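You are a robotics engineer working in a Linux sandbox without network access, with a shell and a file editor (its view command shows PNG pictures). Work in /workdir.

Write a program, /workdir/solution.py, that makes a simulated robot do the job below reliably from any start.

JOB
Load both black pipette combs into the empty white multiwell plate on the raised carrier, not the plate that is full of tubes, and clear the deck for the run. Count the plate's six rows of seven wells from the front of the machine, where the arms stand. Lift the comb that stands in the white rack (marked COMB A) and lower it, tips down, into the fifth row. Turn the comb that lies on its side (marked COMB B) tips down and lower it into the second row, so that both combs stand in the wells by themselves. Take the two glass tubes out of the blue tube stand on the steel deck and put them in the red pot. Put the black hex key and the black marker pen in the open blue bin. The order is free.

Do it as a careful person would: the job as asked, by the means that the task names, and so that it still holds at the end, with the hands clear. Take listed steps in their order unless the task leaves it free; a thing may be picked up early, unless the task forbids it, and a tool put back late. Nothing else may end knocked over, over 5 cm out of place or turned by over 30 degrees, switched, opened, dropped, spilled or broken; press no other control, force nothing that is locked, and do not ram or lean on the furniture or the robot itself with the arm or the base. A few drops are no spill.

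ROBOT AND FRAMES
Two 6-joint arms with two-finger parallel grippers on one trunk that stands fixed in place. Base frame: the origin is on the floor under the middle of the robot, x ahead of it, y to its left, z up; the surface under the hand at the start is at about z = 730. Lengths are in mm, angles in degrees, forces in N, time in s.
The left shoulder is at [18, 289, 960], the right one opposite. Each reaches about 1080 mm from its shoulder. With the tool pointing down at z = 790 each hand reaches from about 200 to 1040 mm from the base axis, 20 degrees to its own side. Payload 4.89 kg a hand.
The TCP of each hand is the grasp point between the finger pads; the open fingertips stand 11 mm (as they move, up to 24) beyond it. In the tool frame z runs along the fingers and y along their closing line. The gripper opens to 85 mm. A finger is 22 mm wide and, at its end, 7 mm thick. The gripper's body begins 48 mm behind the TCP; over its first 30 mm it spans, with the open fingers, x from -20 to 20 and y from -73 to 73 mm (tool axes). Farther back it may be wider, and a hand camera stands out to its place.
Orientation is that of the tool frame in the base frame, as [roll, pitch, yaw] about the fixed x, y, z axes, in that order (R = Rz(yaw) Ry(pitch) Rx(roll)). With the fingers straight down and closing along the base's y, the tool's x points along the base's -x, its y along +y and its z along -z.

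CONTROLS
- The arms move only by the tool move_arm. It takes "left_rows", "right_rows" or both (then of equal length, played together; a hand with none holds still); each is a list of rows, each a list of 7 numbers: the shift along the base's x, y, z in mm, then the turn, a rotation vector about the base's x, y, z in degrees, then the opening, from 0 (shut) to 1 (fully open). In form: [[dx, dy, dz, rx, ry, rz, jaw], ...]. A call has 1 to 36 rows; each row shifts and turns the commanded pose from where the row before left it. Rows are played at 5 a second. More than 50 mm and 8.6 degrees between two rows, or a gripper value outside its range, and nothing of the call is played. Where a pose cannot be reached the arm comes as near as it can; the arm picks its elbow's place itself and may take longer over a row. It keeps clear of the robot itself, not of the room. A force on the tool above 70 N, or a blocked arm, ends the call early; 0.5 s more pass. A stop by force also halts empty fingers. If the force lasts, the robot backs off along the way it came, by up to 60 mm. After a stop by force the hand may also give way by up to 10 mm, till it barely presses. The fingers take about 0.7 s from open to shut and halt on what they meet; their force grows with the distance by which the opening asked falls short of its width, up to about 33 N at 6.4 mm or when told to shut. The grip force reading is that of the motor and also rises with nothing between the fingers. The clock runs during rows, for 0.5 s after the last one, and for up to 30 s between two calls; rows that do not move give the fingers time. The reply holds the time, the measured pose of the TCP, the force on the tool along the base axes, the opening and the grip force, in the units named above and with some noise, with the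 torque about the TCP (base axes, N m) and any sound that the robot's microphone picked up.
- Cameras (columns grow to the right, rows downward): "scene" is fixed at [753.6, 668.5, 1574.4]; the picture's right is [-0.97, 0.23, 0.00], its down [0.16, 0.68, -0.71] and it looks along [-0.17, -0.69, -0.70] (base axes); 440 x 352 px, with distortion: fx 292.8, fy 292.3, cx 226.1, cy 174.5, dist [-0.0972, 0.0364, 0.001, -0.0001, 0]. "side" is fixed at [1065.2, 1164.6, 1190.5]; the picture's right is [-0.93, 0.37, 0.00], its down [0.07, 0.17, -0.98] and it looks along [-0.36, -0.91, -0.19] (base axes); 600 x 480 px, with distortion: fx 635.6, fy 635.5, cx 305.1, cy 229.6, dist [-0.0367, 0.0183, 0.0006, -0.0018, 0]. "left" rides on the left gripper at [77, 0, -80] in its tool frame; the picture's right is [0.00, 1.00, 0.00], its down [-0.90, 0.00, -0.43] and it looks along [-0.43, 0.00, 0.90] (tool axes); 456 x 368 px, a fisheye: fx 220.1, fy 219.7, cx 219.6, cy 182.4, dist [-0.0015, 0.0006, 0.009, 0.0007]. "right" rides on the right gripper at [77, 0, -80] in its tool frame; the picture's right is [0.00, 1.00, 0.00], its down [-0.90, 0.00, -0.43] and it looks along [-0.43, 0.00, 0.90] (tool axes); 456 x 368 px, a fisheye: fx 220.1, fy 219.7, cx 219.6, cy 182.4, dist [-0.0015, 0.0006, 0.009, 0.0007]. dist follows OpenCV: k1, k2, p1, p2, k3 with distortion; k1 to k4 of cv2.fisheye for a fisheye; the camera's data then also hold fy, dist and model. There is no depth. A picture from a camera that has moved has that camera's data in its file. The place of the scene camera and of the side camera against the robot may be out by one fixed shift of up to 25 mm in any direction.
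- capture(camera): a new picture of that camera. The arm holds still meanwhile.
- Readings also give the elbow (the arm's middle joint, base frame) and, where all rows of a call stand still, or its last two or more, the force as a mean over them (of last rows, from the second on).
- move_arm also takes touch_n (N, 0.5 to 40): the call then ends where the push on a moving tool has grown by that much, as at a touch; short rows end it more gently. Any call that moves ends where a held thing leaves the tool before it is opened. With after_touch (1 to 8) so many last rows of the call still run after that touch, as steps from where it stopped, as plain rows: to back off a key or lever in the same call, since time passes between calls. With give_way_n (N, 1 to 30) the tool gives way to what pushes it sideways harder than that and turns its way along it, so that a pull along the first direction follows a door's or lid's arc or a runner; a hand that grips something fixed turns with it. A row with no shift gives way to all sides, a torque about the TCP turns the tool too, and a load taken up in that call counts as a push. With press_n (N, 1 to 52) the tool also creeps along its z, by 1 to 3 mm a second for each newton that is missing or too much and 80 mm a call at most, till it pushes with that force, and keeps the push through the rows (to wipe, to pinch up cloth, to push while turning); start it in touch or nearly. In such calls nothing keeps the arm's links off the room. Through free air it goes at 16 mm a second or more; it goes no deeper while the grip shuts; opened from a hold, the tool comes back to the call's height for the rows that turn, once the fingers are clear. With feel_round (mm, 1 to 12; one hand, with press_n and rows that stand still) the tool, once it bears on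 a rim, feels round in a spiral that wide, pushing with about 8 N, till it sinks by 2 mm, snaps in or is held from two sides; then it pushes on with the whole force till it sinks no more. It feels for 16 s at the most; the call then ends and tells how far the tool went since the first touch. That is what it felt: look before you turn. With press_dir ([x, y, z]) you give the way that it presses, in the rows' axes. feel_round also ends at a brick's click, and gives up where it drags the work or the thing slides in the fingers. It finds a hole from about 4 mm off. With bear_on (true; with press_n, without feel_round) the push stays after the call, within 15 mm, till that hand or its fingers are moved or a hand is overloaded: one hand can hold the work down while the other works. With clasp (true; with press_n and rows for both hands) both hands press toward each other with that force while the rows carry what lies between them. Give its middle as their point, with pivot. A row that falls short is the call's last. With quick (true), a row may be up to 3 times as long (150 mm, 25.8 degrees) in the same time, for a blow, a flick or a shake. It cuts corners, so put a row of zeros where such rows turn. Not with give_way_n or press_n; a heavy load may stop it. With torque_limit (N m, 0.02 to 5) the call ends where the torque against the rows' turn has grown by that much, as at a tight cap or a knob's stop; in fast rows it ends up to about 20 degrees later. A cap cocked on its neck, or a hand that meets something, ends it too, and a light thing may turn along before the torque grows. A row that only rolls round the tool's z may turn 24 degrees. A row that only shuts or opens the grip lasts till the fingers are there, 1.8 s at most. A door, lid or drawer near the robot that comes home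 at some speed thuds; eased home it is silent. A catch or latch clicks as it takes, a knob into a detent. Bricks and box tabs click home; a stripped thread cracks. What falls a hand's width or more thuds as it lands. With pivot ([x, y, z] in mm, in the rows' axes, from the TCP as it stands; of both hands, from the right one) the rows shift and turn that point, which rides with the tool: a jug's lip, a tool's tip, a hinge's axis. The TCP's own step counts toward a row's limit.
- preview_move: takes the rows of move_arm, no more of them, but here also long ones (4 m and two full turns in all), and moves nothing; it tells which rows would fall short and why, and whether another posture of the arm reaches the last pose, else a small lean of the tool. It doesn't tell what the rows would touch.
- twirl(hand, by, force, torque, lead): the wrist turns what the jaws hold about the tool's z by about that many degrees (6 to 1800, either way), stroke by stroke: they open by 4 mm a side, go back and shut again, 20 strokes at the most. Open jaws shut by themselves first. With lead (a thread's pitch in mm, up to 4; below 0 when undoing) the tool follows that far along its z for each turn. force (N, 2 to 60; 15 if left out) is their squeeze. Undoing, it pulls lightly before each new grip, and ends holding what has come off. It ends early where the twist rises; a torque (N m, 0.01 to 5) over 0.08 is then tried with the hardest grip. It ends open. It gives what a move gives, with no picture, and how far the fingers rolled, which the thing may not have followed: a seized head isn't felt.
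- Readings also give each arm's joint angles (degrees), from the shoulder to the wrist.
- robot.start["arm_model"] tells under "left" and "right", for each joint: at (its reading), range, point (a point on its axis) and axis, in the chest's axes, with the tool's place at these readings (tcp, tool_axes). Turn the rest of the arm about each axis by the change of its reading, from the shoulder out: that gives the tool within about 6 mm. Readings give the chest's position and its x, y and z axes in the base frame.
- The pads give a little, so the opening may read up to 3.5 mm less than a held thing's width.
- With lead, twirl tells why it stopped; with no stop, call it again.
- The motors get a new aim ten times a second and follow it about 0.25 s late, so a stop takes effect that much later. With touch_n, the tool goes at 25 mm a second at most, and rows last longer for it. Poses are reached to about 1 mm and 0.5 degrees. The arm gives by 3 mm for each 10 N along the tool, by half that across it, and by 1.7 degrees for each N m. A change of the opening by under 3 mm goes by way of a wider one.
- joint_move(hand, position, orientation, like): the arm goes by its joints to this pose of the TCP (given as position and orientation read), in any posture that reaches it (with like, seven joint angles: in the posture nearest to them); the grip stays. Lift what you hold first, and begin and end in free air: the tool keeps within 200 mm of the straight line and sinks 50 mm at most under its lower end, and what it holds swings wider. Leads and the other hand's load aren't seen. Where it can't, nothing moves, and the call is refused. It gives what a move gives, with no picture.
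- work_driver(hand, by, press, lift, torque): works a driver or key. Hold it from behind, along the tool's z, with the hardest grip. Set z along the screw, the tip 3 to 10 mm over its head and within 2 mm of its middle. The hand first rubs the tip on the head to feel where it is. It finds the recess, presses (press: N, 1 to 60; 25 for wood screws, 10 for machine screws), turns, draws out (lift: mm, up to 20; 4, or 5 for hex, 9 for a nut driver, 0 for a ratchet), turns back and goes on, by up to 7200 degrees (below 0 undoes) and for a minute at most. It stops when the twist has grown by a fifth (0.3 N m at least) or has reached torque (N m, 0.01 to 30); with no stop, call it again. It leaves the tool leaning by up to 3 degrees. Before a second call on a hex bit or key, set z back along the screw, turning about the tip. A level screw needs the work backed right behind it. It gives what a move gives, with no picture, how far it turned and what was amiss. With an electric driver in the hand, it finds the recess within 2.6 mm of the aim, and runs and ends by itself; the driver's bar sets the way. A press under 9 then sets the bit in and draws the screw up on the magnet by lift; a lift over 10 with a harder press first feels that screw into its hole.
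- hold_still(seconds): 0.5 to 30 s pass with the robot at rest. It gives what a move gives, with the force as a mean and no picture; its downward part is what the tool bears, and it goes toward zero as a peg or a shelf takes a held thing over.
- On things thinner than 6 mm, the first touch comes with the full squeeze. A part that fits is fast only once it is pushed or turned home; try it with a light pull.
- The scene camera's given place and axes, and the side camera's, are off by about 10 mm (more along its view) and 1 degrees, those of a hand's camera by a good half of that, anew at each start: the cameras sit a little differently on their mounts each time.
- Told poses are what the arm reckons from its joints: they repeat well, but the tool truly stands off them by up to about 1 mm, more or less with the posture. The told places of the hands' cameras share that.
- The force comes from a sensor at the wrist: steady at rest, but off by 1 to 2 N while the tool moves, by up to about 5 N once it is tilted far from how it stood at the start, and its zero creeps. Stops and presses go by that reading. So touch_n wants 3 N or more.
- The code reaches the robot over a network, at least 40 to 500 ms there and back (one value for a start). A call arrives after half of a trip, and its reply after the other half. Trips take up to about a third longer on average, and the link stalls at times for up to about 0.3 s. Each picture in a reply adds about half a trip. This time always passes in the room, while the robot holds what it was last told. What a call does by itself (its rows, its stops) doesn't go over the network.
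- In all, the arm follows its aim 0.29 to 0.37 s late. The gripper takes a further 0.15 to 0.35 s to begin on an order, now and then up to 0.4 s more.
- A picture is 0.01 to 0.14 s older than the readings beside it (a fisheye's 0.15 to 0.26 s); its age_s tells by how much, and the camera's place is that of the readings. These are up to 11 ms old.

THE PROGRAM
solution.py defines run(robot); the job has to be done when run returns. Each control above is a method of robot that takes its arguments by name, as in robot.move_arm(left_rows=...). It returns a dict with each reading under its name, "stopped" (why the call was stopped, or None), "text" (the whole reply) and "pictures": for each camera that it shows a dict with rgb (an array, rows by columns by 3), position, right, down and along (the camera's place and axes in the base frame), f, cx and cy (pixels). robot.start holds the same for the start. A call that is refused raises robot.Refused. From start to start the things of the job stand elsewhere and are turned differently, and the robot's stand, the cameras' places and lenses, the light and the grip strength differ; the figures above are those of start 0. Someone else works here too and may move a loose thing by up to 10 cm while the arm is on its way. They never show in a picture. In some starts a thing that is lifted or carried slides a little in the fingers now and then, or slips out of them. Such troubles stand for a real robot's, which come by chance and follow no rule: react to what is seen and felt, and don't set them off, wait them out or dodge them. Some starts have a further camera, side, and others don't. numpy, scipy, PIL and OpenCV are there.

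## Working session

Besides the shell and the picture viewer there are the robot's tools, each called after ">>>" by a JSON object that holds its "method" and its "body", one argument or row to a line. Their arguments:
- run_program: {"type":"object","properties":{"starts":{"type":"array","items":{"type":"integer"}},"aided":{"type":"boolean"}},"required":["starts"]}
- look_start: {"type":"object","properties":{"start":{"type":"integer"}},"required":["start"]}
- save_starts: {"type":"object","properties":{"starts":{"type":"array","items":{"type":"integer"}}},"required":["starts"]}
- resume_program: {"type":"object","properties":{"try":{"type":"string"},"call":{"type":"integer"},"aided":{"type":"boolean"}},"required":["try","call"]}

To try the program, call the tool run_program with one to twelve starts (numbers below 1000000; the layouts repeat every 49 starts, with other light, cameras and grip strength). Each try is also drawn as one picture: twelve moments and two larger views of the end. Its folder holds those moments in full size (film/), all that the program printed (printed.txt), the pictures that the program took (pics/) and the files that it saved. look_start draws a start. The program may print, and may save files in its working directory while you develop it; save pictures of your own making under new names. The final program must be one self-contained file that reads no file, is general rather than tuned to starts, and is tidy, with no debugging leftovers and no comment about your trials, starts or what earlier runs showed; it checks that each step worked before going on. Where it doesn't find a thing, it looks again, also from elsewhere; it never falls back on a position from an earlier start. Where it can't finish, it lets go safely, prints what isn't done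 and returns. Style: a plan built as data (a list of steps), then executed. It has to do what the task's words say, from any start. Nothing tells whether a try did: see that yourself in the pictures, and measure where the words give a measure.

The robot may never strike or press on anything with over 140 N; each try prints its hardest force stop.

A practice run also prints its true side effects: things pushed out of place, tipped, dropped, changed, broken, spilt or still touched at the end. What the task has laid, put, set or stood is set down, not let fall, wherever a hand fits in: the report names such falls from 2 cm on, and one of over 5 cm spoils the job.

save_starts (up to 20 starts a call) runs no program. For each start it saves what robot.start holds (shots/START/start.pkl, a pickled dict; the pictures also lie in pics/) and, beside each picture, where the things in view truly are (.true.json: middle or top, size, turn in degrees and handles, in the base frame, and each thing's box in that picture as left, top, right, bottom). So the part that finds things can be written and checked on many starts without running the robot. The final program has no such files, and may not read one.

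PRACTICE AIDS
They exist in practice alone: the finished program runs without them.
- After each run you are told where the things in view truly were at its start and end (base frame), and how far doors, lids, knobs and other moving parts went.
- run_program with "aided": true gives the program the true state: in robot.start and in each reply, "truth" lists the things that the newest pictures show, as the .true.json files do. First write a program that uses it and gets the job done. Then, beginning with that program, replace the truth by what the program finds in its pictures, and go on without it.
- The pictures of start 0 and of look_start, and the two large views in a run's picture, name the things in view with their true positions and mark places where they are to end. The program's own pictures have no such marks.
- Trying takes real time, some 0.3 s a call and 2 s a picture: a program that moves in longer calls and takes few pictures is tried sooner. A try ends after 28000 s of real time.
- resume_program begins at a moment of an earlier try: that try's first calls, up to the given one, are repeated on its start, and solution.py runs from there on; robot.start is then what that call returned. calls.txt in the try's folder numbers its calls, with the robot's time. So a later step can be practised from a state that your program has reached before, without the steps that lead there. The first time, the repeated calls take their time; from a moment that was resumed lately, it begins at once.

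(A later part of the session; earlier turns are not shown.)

```bash
cd /workdir; ls . src dev runs; wc -l src/* dev/*; cat src/p0_head.py src/p1_arm.py
```

```text
.:
dev
pics
runs
shots
solution.py
src
start0
tmp

dev:
base.py
collect.py
e1.py
e2.py
e3.py
e4.py
kin.py
meas.py
t1.py
t2.py
t3.py
t4.py
tab.py
up.py
vis.py

runs:
004_start0
005_start0
006_start0
007_start2
008_start0
008_start14

src:
p0_head.py
p1_arm.py
p2_view.py
  113 src/p0_head.py
  272 src/p1_arm.py
  179 src/p2_view.py
   35 dev/base.py
   71 dev/collect.py
   28 dev/e1.py
   30 dev/e2.py
   34 dev/e3.py
   24 dev/e4.py
   33 dev/kin.py
   25 dev/meas.py
   31 dev/t1.py
   38 dev/t2.py
    6 dev/t3.py
   10 dev/t4.py
   16 dev/tab.py
   17 dev/up.py
   50 dev/vis.py
 1012 total
"""Load two pipette combs into the empty multiwell plate and clear the deck.

Lengths are in mm, angles in degrees, poses are 4x4 matrices in the base frame.
Everything is found with the two hand cameras, which first calibrate themselves
on the wells of the plate and on the holes of the comb rack.
"""
import itertools

import cv2
import numpy as np
from scipy.optimize import least_squares
from scipy.spatial.transform import Rotation

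DECK = 730.0
X, Y, Z = np.eye(3)


class Failed(Exception):
    """A step did not work out; it may be tried again."""


class Slipped(Failed):
    """The held thing has left the fingers."""


# ---------------------------------------------------------------- geometry

def shift(*xyz):
    pose = np.eye(4)
    pose[:3, 3] = np.hstack(xyz)
    return pose


def turn(axis, degrees=1.0):
    pose = np.eye(4)
    pose[:3, :3] = cv2.Rodrigues(np.radians(degrees) * np.asarray(axis, float))[0]
    return pose


def placed(x, y, z, yaw):
    return shift(x, y, z) @ turn(Z, yaw)


def inverse(pose):
    return np.linalg.inv(pose)


def apply(pose, points):
    return np.asarray(points, float) @ pose[:3, :3].T + pose[:3, 3]


def unit(vectors):
    return vectors / np.maximum(np.linalg.norm(vectors, axis=-1, keepdims=True), 1e-9)


def bearing(vector):
    return float(np.degrees(np.arctan2(vector[1], vector[0])))


def angle_between(a, b):
    return float(np.degrees(np.arccos(np.clip(unit(a) @ unit(b), -1, 1))))


def change(a, b):
    """The shift and the rotation vector, in base axes, that lead from pose a to pose b."""
    rotation = Rotation.from_matrix(b[:3, :3] @ a[:3, :3].T)
    return np.r_[b[:3, 3] - a[:3, 3], rotation.as_rotvec(degrees=True)]


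def apart(a, b):
    """Distance and angle between two poses."""
    step = change(a, b)
    return np.linalg.norm(step[:3]), np.linalg.norm(step[3:])


def blend(a, b, part):
    step = change(a, b) * part
    pose = turn(step[3:]) @ a
    pose[:3, 3] = a[:3, 3] + step[:3]
    return pose


def pointing(heading=0.0, lean=0.0, spin=0.0):
    """Tool orientation: fingers down, leaning toward a heading, spun about themselves."""
    return turn(Z, heading) @ turn(Y, -lean) @ turn(Z, spin) @ turn(Y, 180)


def box_points(low, high, spacing):
    """Points on the faces of a box."""
    axes = [np.linspace(a, b, int(np.ceil(abs(b - a) / spacing)) + 1) for a, b in zip(low, high)]
    points = np.stack(np.meshgrid(*axes), -1).reshape(-1, 3)
    return points[(np.isclose(points, low) | np.isclose(points, high)).any(1)]


class Obstacle:
    """An upright box with rounded corners; with a wall thickness it is an open vessel."""

    def __init__(self, pose, low, high, corner=0.0, wall=None):
        low, high = np.array(low, float), np.array(high, float)
        self.into = inverse(pose @ shift((low + high) / 2))
        self.half, self.corner, self.wall = (high - low) / 2, corner, wall

    def distance(self, points):
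        out = np.abs(apply(self.into, points)) - self.half
        flat = self._join(out[:, 0] + self.corner, out[:, 1] + self.corner) - self.corner
        if self.wall:
            flat = np.abs(flat + self.wall / 2) - self.wall / 2
        return self._join(flat, out[:, 2])

    @staticmethod
    def _join(a, b):
        return np.hypot(np.maximum(a, 0), np.maximum(b, 0)) + np.minimum(np.maximum(a, b), 0)


# ---------------------------------------------------------------- the arms

OPEN = 85.0
LENS = np.array([77.0, 0.0, -80.0])
HAND_BALLS = np.array([[0, 0, -88, 38], [0, 0, -125, 46], [-46, 0, -99, 32],
                       [60, 0, -112, 15], [88, 0, -98, 27]], float)


def fingertip(gap):
    """How far the fingertips stand beyond the TCP at an opening."""
    return 24.0 - 13.0 * (gap / OPEN) ** 2.3


def hand_boxes(gap):
    """Pads, finger links and knuckles as (low, high) boxes in the tool frame."""
    tip, half = fingertip(gap), gap / 2
    boxes = [((-20, -52 - half / 2, -85), (20, 52 + half / 2, tip - 59))]
    for side in (-1, 1):
        boxes.append(((-11, side * half, tip - 38), (11, side * (half + 8), tip)))
        boxes.append(((-18, side * (half - 2), tip - 59), (18, side * (half + 32), tip - 38)))
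    return boxes


class Chain:
    """Kinematics of one arm."""

    def __init__(self, start, side):
        model = start["arm_model"][side]
        self.used = [i for i, axis in enumerate(model["axis"]) if np.any(axis)]
        chest = shift(start["chest position"])
        self.points = apply(chest, np.array(model["point"])[self.used])
        self.axes = unit(np.array(model["axis"])[self.used])
        self.rest = np.array(model["at"])[self.used]
        self.low, self.high = np.array(model["range"])[self.used].T + np.array([[6.0], [-6.0]])
        self.low[4], self.high[4] = 25.0, 155.0          # clear of the wrist's singular postures
        self.tool = chest @ shift(model["tcp"])
        self.tool[:3, :3] = Rotation.from_matrix(np.array(model["tool_axes"]).T).as_matrix()
        self.base = self.points[0]

    def forward(self, joints):
        """Tool pose, and a point and the axis of each joint."""
        pose, points, axes = np.eye(4), [], []
        for point, axis, angle in zip(self.points, self.axes, joints - self.rest):
            points.append(pose[:3, :3] @ point + pose[:3, 3])
            axes.append(pose[:3, :3] @ axis)
            step = turn(axis, angle)
            step[:3, 3] = point - step[:3, :3] @ point
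            pose = pose @ step
        return pose @ self.tool, np.array(points), np.array(axes)

    def solve(self, goal, near=None):
        """Joint angles for a pose with the elbow up, or None; with near, those next to it."""
        joints = np.array(self.rest if near is None else near, float)
        for _ in range(40):
            pose, points, axes = self.forward(joints)
            error = change(pose, goal) * np.r_[1, 1, 1, 3.5, 3.5, 3.5]
            if np.linalg.norm(error) < 0.2:
                if near is None:
                    joints[5] = (joints[5] + 180) % 360 - 180
                return joints if self.low[5] < joints[5] < self.high[5] else None
            jacobian = np.r_[np.radians(np.cross(axes, pose[:3, 3] - points).T), 3.5 * axes.T]
            step = np.linalg.solve(jacobian.T @ jacobian + 0.005 * np.eye(6), jacobian.T @ error)
            joints += step * min(1.0, 25 / np.abs(step[:5]).max())
            joints[:5] = np.clip(joints[:5], self.low[:5], self.high[:5])
        return None

    def links(self, joints):
        """The tool pose, and balls (x, y, z, radius) that cover the arm up to the gripper."""
        pose, (_, shoulder, elbow, wrist1, wrist2, flange), _ = self.forward(joints)
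        across, along = unit(wrist2 - wrist1), pose[:3, 2]
        wrist3 = flange - 100 * along
        rods = [(shoulder, elbow + 130 * across, 62, 6), (elbow, wrist1, 50, 9),
                (wrist1 - 25 * across, wrist2, 50, 5),
                (wrist2 + 0.25 * (wrist2 - wrist3), wrist3, 50, 4),
                (wrist3 - 25 * along, flange - 20 * along, 48, 4)]
        return pose, np.vstack([np.c_[np.linspace(a, b, n), np.full(n, r)] for a, b, r, n in rods])


class Arm:
    """One arm with its gripper and camera. Free moves are checked against the known obstacles."""

    def __init__(self, cell, side):
        self.cell, self.side = cell, side
        self.chain = Chain(cell.reading, side)
        self.mount = np.zeros(6)            # where the camera sits, against its given place
        self.opening = OPEN                 # the opening last asked for
        self.load = None                    # points on the held thing, in the tool frame
        self._hands = {}

    def read(self, name):
        return np.array(self.cell.reading[f"{self.side}_{name}"], float)

    @property
    def pose(self):
        pose = shift(self.read("position"))
        pose[:3, :3] = Rotation.from_euler("xyz", self.read("orientation"), degrees=True).as_matrix()
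        return pose

    @property
    def joints(self):
        return self.read("joint angles")[self.chain.used]

    @property
    def gap(self):
        return float(self.read("finger_gap"))

    def heading(self, point):
        return bearing(np.asarray(point) - self.chain.base)

    # -- planning

    def hand(self, gap):
        gap = round(gap)
        if gap not in self._hands:
            points = np.vstack([box_points(low, high, 11) for low, high in hand_boxes(gap)])
            self._hands[gap] = np.r_[np.c_[points, np.zeros(len(points))], HAND_BALLS]
        return self._hands[gap]

    def clearance(self, joints, gap=None, load=None, ignore=()):
        """Least distance of arm, hand and load from the obstacles and from the other arm."""
        pose, links = self.chain.links(joints)
        hand = self.hand(self.gap if gap is None else gap)
        load = self.load if load is None else load
        if load is not None:
            hand = np.r_[hand, np.c_[load, np.zeros(len(load))]]
        balls = np.r_[links, np.c_[apply(pose, hand[:, :3]), hand[:, 3]]]
        nearest = [(obstacle.distance(balls[:, :3]) - balls[:, 3]).min()
                   for name, group in self.cell.obstacles.items() if name not in ignore
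                   for obstacle in group]
        other = self.cell.other(self)
        there, theirs = other.chain.links(other.joints)
        theirs = np.r_[theirs, [np.r_[apply(there, [10, 0, -60]), 100]]]
        ours = np.r_[links, [np.r_[apply(pose, [10, 0, -60]), 100]]]
        between = np.linalg.norm(ours[:, None, :3] - theirs[:, :3], axis=2) - ours[:, 3:] - theirs[:, 3]
        return min(nearest + [between.min() - 20])

    def trace(self, poses, near=None):
        """Joint angles along straight lines through the poses, or None if one is out of reach."""
        path = [self.chain.solve(poses[0], near)]
        for a, b in zip(poses, poses[1:]):
            distance, angle = apart(a, b)
            count = int(max(distance / 25, angle / 8)) + 1
            for k in range(1, count + 1):
                if path[-1] is None:
                    return None
                path.append(self.chain.solve(blend(a, b, k / count), path[-1]))
        return None if path[-1] is None else path

    def room(self, poses, **options):
        """The least clearance along straight lines through the poses; -inf if out of reach."""
        path = self.trace(poses)
        return -np.inf if path is None else min(self.clearance(q, **options) for q in path)

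    def _route(self, goal):
        """Postures to pass through, each leg straight in the joints and clear of all obstacles."""
        start = self.joints
        ends = [self.clearance(start), self.clearance(goal)]

        def free(a, b):
            count = int(np.abs((b - a) * [1, 1, 0.7, 0.4, 0.4, 0.2]).max() / 1.5) + 2
            for part in np.linspace(0, 1, count):
                joints = a + (b - a) * part
                need = min([25] + [end - 2 + 1.5 * np.abs(joints - q).max()
                                   for end, q in zip(ends, (start, goal))])
                if self.clearance(joints) < need:
                    return False
            return True

        def raised(joints, height):
            pose = self.chain.forward(joints)[0]
            inward = unit((self.chain.base - pose[:3, 3]) * [1, 1, 0])
            for pull in (0, 50, 100, 170, 250):
                above = self.chain.solve(shift(pull * inward + height * Z) @ pose, joints)
                if above is not None:
                    return above
            return joints

        heights = sorted(itertools.product((0, 70, 150, 250, 350), repeat=2), key=sum)
        for first, second in heights:
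            stops = [start, raised(start, first), raised(goal, second), goal]
            if all(free(stops[k], stops[k + 1]) for k in (1, 0, 2)):
                return [stop for stop, up in zip(stops[1:3], (first, second)) if up] + [goal]
        raise Failed(f"no free way for the {self.side} arm")

    # -- moving

    def _play(self, poses, settle=0, **options):
        """Play poses as rows. True if a touch that was asked for ended the move."""
        steps = [change(a, b) for a, b in zip([self.pose] + poses, poses)] + [np.zeros(6)] * settle
        rows = [[float(value) for value in step] + [self.opening / OPEN] for step in steps]
        for first in range(0, len(rows), 36):
            self.cell.reading = self.cell.robot.move_arm(
                **{f"{self.side}_rows": rows[first:first + 36]}, **options)
            stopped = self.cell.reading["stopped"]
            if stopped and "left the tool" in stopped:
                self.load = None
                raise Slipped("it slipped out of the fingers")
            if stopped and "as much as was asked" in stopped:
                return True
            if stopped:
                raise Failed(stopped)
        return False

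    @staticmethod
    def _eased(curve, speed):
        """Poses along curve(0..1), at most speed mm a row, with a soft start and end."""
        marks = [curve(part) for part in np.linspace(0, 1, 9)]
        distance, angle = np.max([apart(a, b) for a, b in zip(marks, marks[1:])], axis=0) * 8
        count = int(max(distance / speed, angle / min(7.5, speed / 4))) + 3
        pace = np.minimum(np.minimum(np.arange(count), np.arange(count)[::-1]) + 0.5, 2.0)
        return [curve(part) for part in np.cumsum(pace) / pace.sum()]

    def follow(self, curve, speed, settle=0, **options):
        touched = self._play(self._eased(curve, speed), settle, **options)
        if not touched and apart(self.pose, curve(1.0))[0] > 8:
            raise Failed(f"the {self.side} arm fell short")
        return touched

    def line(self, goal, speed=25.0, settle=0):
        start = self.pose
        self.follow(lambda part: blend(start, goal, part), speed, settle)

    def trim(self, goal):
        """Take out what is left between the tool and a pose close by."""
        for _ in range(3):
            distance, angle = apart(self.pose, goal)
            if distance < 0.4 and angle < 0.2:
                break
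            self._play([blend(self.pose, goal, 0.5), goal], settle=2)

    def feel(self, goal, force=4.0, speed=4.0):
        """Go straight toward a pose until something is touched; True if it was."""
        start = self.pose
        distance, angle = apart(start, goal)
        count = int(max(distance / speed, angle / 2)) + 1
        return self._play([blend(start, goal, k / count) for k in range(1, count + 1)], touch_n=force)

    def travel(self, goal, settle=2):
        joints = self.chain.solve(goal)
        if joints is None:
            raise Failed(f"out of reach of the {self.side} arm")
        speed = 42.0 if self.load is None else 28.0
        for stop in self._route(joints):
            start = self.joints
            end = goal if stop is joints else self.chain.forward(stop)[0]
            self.follow(lambda part: end if part > 0.9999 else
                        self.chain.forward(start + (stop - start) * part)[0],
                        speed, settle if stop is joints else 0)

    def grip(self, opening):
        self.opening = float(np.clip(opening, 0, OPEN))
        self._play([], settle=3)

    def look(self):
        picture = self.cell.robot.capture(camera=self.side)["pictures"][self.side]
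        return View(picture, self.mount, self.pose, self.gap)

    def viewpoint(self, target, distance, orientation, off=14.0):
        """The tool pose that shows a point in the open part of the picture, above the fingers."""
        sight = np.array([-np.sin(np.radians(off)), 0, np.cos(np.radians(off))])
        return shift(target) @ orientation @ shift(-LENS - distance * sight)

    def look_from(self, poses):
        """A picture from the first of these poses that can be reached, or None."""
        for pose in poses:
            joints = self.chain.solve(pose)
            if joints is not None and self.clearance(joints) > 25:
                self.travel(pose)
                return self.look()
        return None
```

```bash
cd /workdir; cat src/p2_view.py dev/collect.py; cat dev/up.py
```

```text
# ---------------------------------------------------------------- pictures

class View:
    """A picture of a fisheye hand camera, with its geometry and colour channels."""

    def __init__(self, picture, mount, tool, gap):
        self.rgb = np.asarray(picture["rgb"], np.float32)
        self.focal = np.array([picture["f"], picture["fy"]])
        self.centre = np.array([picture["cx"], picture["cy"]])
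        self.bend = np.r_[np.asarray(picture["dist"])[::-1], 1.0]
        self.given = shift(picture["position"])
        axes = np.array([picture["right"], picture["down"], picture["along"]]).T
        self.given[:3, :3] = Rotation.from_matrix(axes).as_matrix()
        self.tool, self.gap, self._layers = tool, gap, {}
        self.remount(mount)

    def remount(self, mount):
        self.camera = self.given @ shift(mount[:3]) @ turn(mount[3:])
        self.eye = self.camera[:3, 3]
        self._layers.pop("open", None)
        return self

    def project(self, points):
        local = (np.asarray(points, float) - self.eye) @ self.camera[:3, :3]
        angle = np.arctan2(np.linalg.norm(local[..., :2], axis=-1), local[..., 2])
        angle = np.minimum(angle, 1.6)
        radius = angle * np.polyval(self.bend, angle ** 2)
        return unit(local[..., :2]) * radius[..., None] * self.focal + self.centre

    def rays(self, pixels):
        flat = (np.asarray(pixels, float) - self.centre) / self.focal
        radius = angle = np.linalg.norm(flat, axis=-1, keepdims=True)
        for _ in range(10):
            angle = angle - 0.8 * (angle * np.polyval(self.bend, angle ** 2) - radius)
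        return np.concatenate([unit(flat) * np.sin(angle), np.cos(angle)], -1) @ self.camera[:3, :3].T

    def on_level(self, pixels, height):
        rays = self.rays(pixels)
        return self.eye + rays * (height - self.eye[2]) / np.minimum(rays[..., 2:], -1e-3)

    def layer(self, name):
        if name not in self._layers:
            self._layers[name] = self._make(name).astype(np.float32)
        return self._layers[name]

    def _make(self, name):
        if name == "grey":
            return self.rgb.mean(2)
        if name == "open":
            return self._open_field()
        grey = self.layer("grey")
        plain = self.rgb[(grey > 70) & (grey < 225)]
        red, green, blue = np.moveaxis(self.rgb / np.median(plain / plain.mean(1)[:, None], 0), 2, 0)
        colour = {"red": red - np.maximum(green, blue), "blue": blue - red,
                  "cream": np.minimum(red, green) - blue}[name]
        return colour / (grey + 25)

    def _open_field(self):
        """Where the picture shows neither the gripper nor the rim of the lens."""
        rows, columns = self.rgb.shape[:2]
        field = np.zeros((rows, columns), np.uint8)
        cv2.circle(field, tuple(int(v) for v in self.centre), int(1.04 * self.focal[0]), 1, -1)
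        field[[0, 1, -2, -1], :] = field[:, [0, 1, -2, -1]] = 0
        for low, high in hand_boxes(self.gap):
            outline = self.project(apply(self.tool, box_points(low, high, 12)))
            cv2.fillConvexPoly(field, cv2.convexHull(outline.astype(np.int32)), 0)
        return cv2.erode(field, np.ones((5, 5), np.uint8))

    def sample(self, name, pixels):
        pixels = np.asarray(pixels, np.float32)
        grid = pixels.reshape(-1, pixels.shape[-2], 2)
        return cv2.remap(self.layer(name), grid, None, cv2.INTER_LINEAR).reshape(pixels.shape[:-1])

    def at(self, name, points):
        return self.sample(name, self.project(points))

    def dark_spots(self, cut):
        """Middles of the small dark spots that lie on a light ground."""
        grey = self.layer("grey")
        disc = cv2.getStructuringElement(cv2.MORPH_ELLIPSE, (27, 27))
        ground = cv2.morphologyEx(cv2.GaussianBlur(grey, (0, 0), 1), cv2.MORPH_CLOSE, disc)
        shade = grey / np.maximum(ground, 1)
        count, labels, stats, _ = cv2.connectedComponentsWithStats(
            ((shade < cut) & (ground > 90)).astype(np.uint8))
        spots = []
        for label in range(1, count):
            x, y, width, height, area = stats[label]
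            if area < 14 or max(width, height) > 27 or min(x, y) < 3 \
                    or x + width > grey.shape[1] - 3 or y + height > grey.shape[0] - 3:
                continue
            patch = np.s_[y - 1:y + height + 1, x - 1:x + width + 1]
            weight = cv2.dilate((labels[patch] == label).astype(np.uint8), np.ones((3, 3))) \
                * np.clip((cut + 0.12 - shade[patch]) / 0.24, 0, 1)
            spots.append([(weight * index).sum() / weight.sum() for index in np.mgrid[patch][::-1]])
        return np.array(spots).reshape(-1, 2)


# ---------------------------------------------------------------- grids of holes

class Grid:
    """Level rows of dark holes. In its frame x counts the rows away from the robot."""

    def __init__(self, rows, row_pitch, heights, cut):
        self.counts, self.pitch = np.array([rows, 7]), np.array([row_pitch, 28.32])
        self.heights, self.cut = heights, cut
        index = np.array(list(np.ndindex(rows, 7))) - (self.counts - 1) / 2
        self.holes = np.c_[index * self.pitch, np.zeros(len(index))]

    def find(self, view):
        """(number of holes seen, pose) of the best fitting grid in a picture."""
        rays = view.rays(view.dark_spots(self.cut))
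        rays = rays[rays[:, 2] < -0.5]
        spots = (rays[:, 0] + 1j * rays[:, 1]) / -rays[:, 2]
        best = (0, 0.0, None)
        for origin in spots:
            for neighbour in spots[np.argsort(np.abs(spots - origin))[1:5]]:
                scale = (neighbour - origin) / (1j * self.pitch[1])
                if self.heights[0] < view.eye[2] - 1 / abs(scale) < self.heights[1] and scale.real > 0:
                    best = max(best, self._grow(view, spots, origin, scale), key=lambda b: b[:2])
        return best[0], best[2]

    def _grow(self, view, spots, origin, scale):
        for reach in (1, 2, 6):
            local = (spots - origin) / scale
            index = np.round(np.c_[local.real, local.imag] / self.pitch)
            ideal = (index * self.pitch) @ [1, 1j]
            good = (np.abs(local - ideal) < 4.5) & (np.abs(index) <= np.minimum(reach, self.counts - 1)).all(1)
            if good.sum() < 2:
                return 0, 0.0, None
            (scale, origin), *_ = np.linalg.lstsq(np.c_[ideal, ideal * 0 + 1][good], spots[good], rcond=None)
        index = index[good]
        corners = -np.array(list(np.ndindex(*self.counts)))
        inside = ((index >= corners[:, None]) & (index < corners[:, None] + self.counts)).all(2).sum(1)
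        corner = corners[inside == inside.max()].mean(0)
        middle = (origin + scale * (((corner + (self.counts - 1) / 2) * self.pitch) @ [1, 1j])) / abs(scale)
        pose = placed(view.eye[0] + middle.real, view.eye[1] + middle.imag,
                      view.eye[2] - 1 / abs(scale), np.degrees(np.angle(scale)))
        return inside.max(), -np.abs(local - ideal)[good].mean(), pose

    def match(self, view, pose, gate):
        """The holes that have a dark spot within gate pixels, and those spots."""
        spots = np.r_[view.dark_spots(self.cut), [[-99.0, -99.0]]]
        distance = np.linalg.norm(view.project(apply(pose, self.holes))[:, None] - spots, axis=2)
        good = distance.min(1) < gate
        return self.holes[good], spots[distance.argmin(1)[good]]

    def calibrate(self, views):
        """The grid's pose and the camera's mount from pictures with differently turned hands."""
        whole = []
        for view in views:
            count, pose = self.find(view.remount(np.zeros(6)))
            if count > len(self.holes) - min(self.counts):
                whole.append((view, pose))
        if len(whole) < 3:
            raise Failed("too few clear pictures of the holes")
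        seen = [(view, *self.match(view, pose, 4.0)) for view, pose in whole]
        guess = np.median([np.r_[pose[:3, 3], bearing(pose[:3, 0])] for _, pose in whole], axis=0)
        unknown = np.r_[guess, np.zeros(6)]

        def errors(values):
            misses = [view.remount(values[4:]).project(apply(placed(*values[:4]), holes)) - spots
                      for view, holes, spots in seen]
            return np.r_[np.concatenate(misses).ravel(), 0.3 * values[4:] / [6, 6, 15, 0.6, 0.6, 0.6]]

        for gate in (2.5, 1.2, None):
            fit = least_squares(errors, unknown, loss="soft_l1", f_scale=0.4)
            unknown = fit.x
            if gate:
                seen = [(view, *self.match(view.remount(unknown[4:]), placed(*unknown[:4]), gate))
                        for view in views]
        if sum(len(holes) > 0.5 * len(self.holes) for _, holes, _ in seen) < 4 or fit.fun.std() > 0.5:
            raise Failed("the pictures of the holes do not agree")
        return placed(*unknown[:4]), unknown[4:]


WELLS = Grid(6, 30.25, (DECK + 150, DECK + 350), 0.5)
RACK_HOLES = Grid(1, 30.0, (DECK + 5, DECK + 90), 0.6)


import pickle
class Cell:
    def __init__(self, robot):
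        self.robot, self.reading = robot, robot.start
        self.obstacles = {"deck": [Obstacle(np.eye(4), (150, -1500, 0), (1600, 1500, DECK))]}
        self.left, self.right = Arm(self, "left"), Arm(self, "right")
    def other(self, arm):
        return self.left if arm is self.right else self.right

LOG=[]
class Spy:
    def __init__(s,robot): s.r=robot; s.start=robot.start; s.last=robot.start; s.tag=''; s.Refused=robot.Refused
    def move_arm(s,**k):
        s.last=s.r.move_arm(**k); return s.last
    def capture(s,camera):
        o=s.r.capture(camera=camera)
        LOG.append(dict(cam=camera,pic=o['pictures'][camera],state={k:v for k,v in s.last.items() if k not in('pictures','arm_model','truth')},truth=o.get('truth'),tag=s.tag)); return o

def run(robot):
    try: go(Spy(robot))
    finally: pickle.dump(dict(log=LOG,start={k:v for k,v in robot.start.items()}),open('log.pkl','wb'))

def go(robot):
    cell=Cell(robot); L,R=cell.left,cell.right
    T={}
    for t in robot.start['truth']: T.setdefault(t['name'],[]).append(t)
    pos=lambda n,i=0:np.array(T[n][i]['centre'])
    cell.obstacles['guess']=[Obstacle(np.eye(4),(600,-700,0),(1600,50,1010))]
    robot.tag='rack0'
    L.travel(shift(700,340,1080)@pointing(0,-10))
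    v=L.look(); n,rack=RACK_HOLES.find(v); print('rack',n,rack[:3,3].round(1))
    robot.tag='rack'; V=[]
    c=rack[:3,3]
    for h,l,s,d in[(0,-22,0,260),(90,20,0,260),(90,-20,50,260),(180,12,-40,240),(-90,20,0,260),(-90,-20,-50,260),(0,0,-140,240)]:
        v=L.look_from([L.viewpoint(c,d+e,pointing(h,l,s)) for e in(0,30,60)])
        if v: V.append(v); print(RACK_HOLES.find(v)[0],end=' ')
        else: print('skip',end=' ')
    try:
        rack,L.mount=RACK_HOLES.calibrate(V); print('rack',rack[:3,3].round(1),L.mount.round(2))
    except Failed as e: print(e)
    robot.tag='B'
    b=pos('pipette comb',1)
    for h,l,s,d in[(0,10,0,380),(-20,15,-70,240),(-20,15,0,220)]:
        L.look_from([L.viewpoint(b,d,pointing(h,l+e,s)) for e in(0,10,20)])
    L.travel(shift(300,620,1180)@pointing(30))
    robot.tag='plate0'
    R.travel(shift(760,-200,1220)@pointing(0,10,-100))
    v=R.look(); n,plate=WELLS.find(v); print('plate',n,plate[:3,3].round(1))
    robot.tag='plate'; V=[]; c=plate[:3,3]
    for h,l,s,off in[(0,15,-130,14),(-50,22,-80,8),(0,5,-50,0),(0,0,30,0),(60,22,70,8),(0,28,140,14)]:
        v=R.look_from([R.viewpoint(c,250,pointing(h,l+e,s),off-e/2) for e in(0,6,12,18)])
        if v: V.append(v); print(WELLS.find(v)[0],end=' ')
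        else: print('skip',end=' ')
    try:
        plate,R.mount=WELLS.calibrate(V); print('plate',plate[:3,3].round(1),R.mount.round(2))
    except Failed as e: print(e)
    cell.obstacles['guess']=[Obstacle(plate,(-140,-385,-300),(140,128,12))]
    robot.tag='survey'
    for x,y in[(450,-430),(450,-130),(620,-100),(470,150)]:
        R.look_from([R.viewpoint([x,y,DECK],430+e,pointing(0,0)) for e in(0,40,80)])
    robot.tag='A'
    a=pos('pipette comb',0)+[0,0,40]
    R.look_from([R.viewpoint(a,260,pointing(40,15+e,-40),8) for e in(0,10,20)])
    R.look_from([R.viewpoint(a,200,pointing(30,40),14)])
    for n,d in[('parts bin',330),('marker pen',230),('hex key',230),('reject pot',260),('glass tube',200)]:
        robot.tag=n
        for s in ((0,) if n!='glass tube' else (0,-80)):
            R.look_from([R.viewpoint(pos(n),d+f,pointing(0,e,s)) for e in(0,10,20,30) for f in(0,40)])
    print('time',cell.reading['time'])
    LOG.append(dict(mounts=dict(left=L.mount,right=R.mount),plate=plate,rack=rack))
import sys,cv2,numpy as np
# usage: up.py out scale cols files...
out,sc,cols=sys.argv[1],float(sys.argv[2]),int(sys.argv[3])
ims=[]
for f in sys.argv[4:]:
    crop=None
    if ':' in f:
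        f,c=f.split(':'); crop=[int(v) for v in c.split(',')]
    im=cv2.imread(f)
    if crop: im=im[crop[1]:crop[3],crop[0]:crop[2]]
    ims.append(cv2.resize(im,None,fx=sc,fy=sc,interpolation=cv2.INTER_CUBIC))
h=max(i.shape[0] for i in ims);w=max(i.shape[1] for i in ims)
rows=(len(ims)+cols-1)//cols
M=np.zeros((rows*h,cols*w,3),np.uint8)
for k,i in enumerate(ims):
    r,c=divmod(k,cols);M[r*h:r*h+i.shape[0],c*w:c*w+i.shape[1]]=i
cv2.imwrite(out,M)
```

```bash
cd /workdir; ls runs/008_start0 runs/008_start0/pics; cat runs/008_start0/printed.txt | head -60; python3 dev/up.py tmp/m.png 0.85 5 $(ls runs/008_start0/pics/*.png | tail -25)
```

```text
runs/008_start0:
calls.txt
film
film.png
log.pkl
pics
printed.txt
solution.py

runs/008_start0/pics:
000_left.json
000_left.png
000_right.json
000_right.png
000_scene.json
000_scene.png
000_side.json
000_side.png
002_left.json
002_left.png
005_left.json
005_left.png
007_left.json
007_left.png
010_left.json
010_left.png
012_left.json
012_left.png
015_left.json
015_left.png
017_left.json
017_left.png
020_left.json
020_left.png
024_right.json
024_right.png
027_right.json
027_right.png
029_right.json
029_right.png
032_right.json
032_right.png
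035_right.json
035_right.png
037_right.json
037_right.png
040_right.json
040_right.png
042_right.json
042_right.png
045_right.json
045_right.png
047_right.json
047_right.png
050_right.json
050_right.png
052_right.json
052_right.png
055_right.json
055_right.png
057_right.json
057_right.png
060_right.json
060_right.png
062_right.json
062_right.png
065_right.json
065_right.png
067_right.json
067_right.png
rack 7 [697.9 330.8 782.8]
7 7 7 7 7 7 7 rack [702.4 341.3 773.8] [5.95 2.85 9.84 0.28 0.33 1.35]
plate 32 [ 859.4 -168.1 1002.8]
40 27 36 skip 29 32 too few clear pictures of the holes
time 101.7
```

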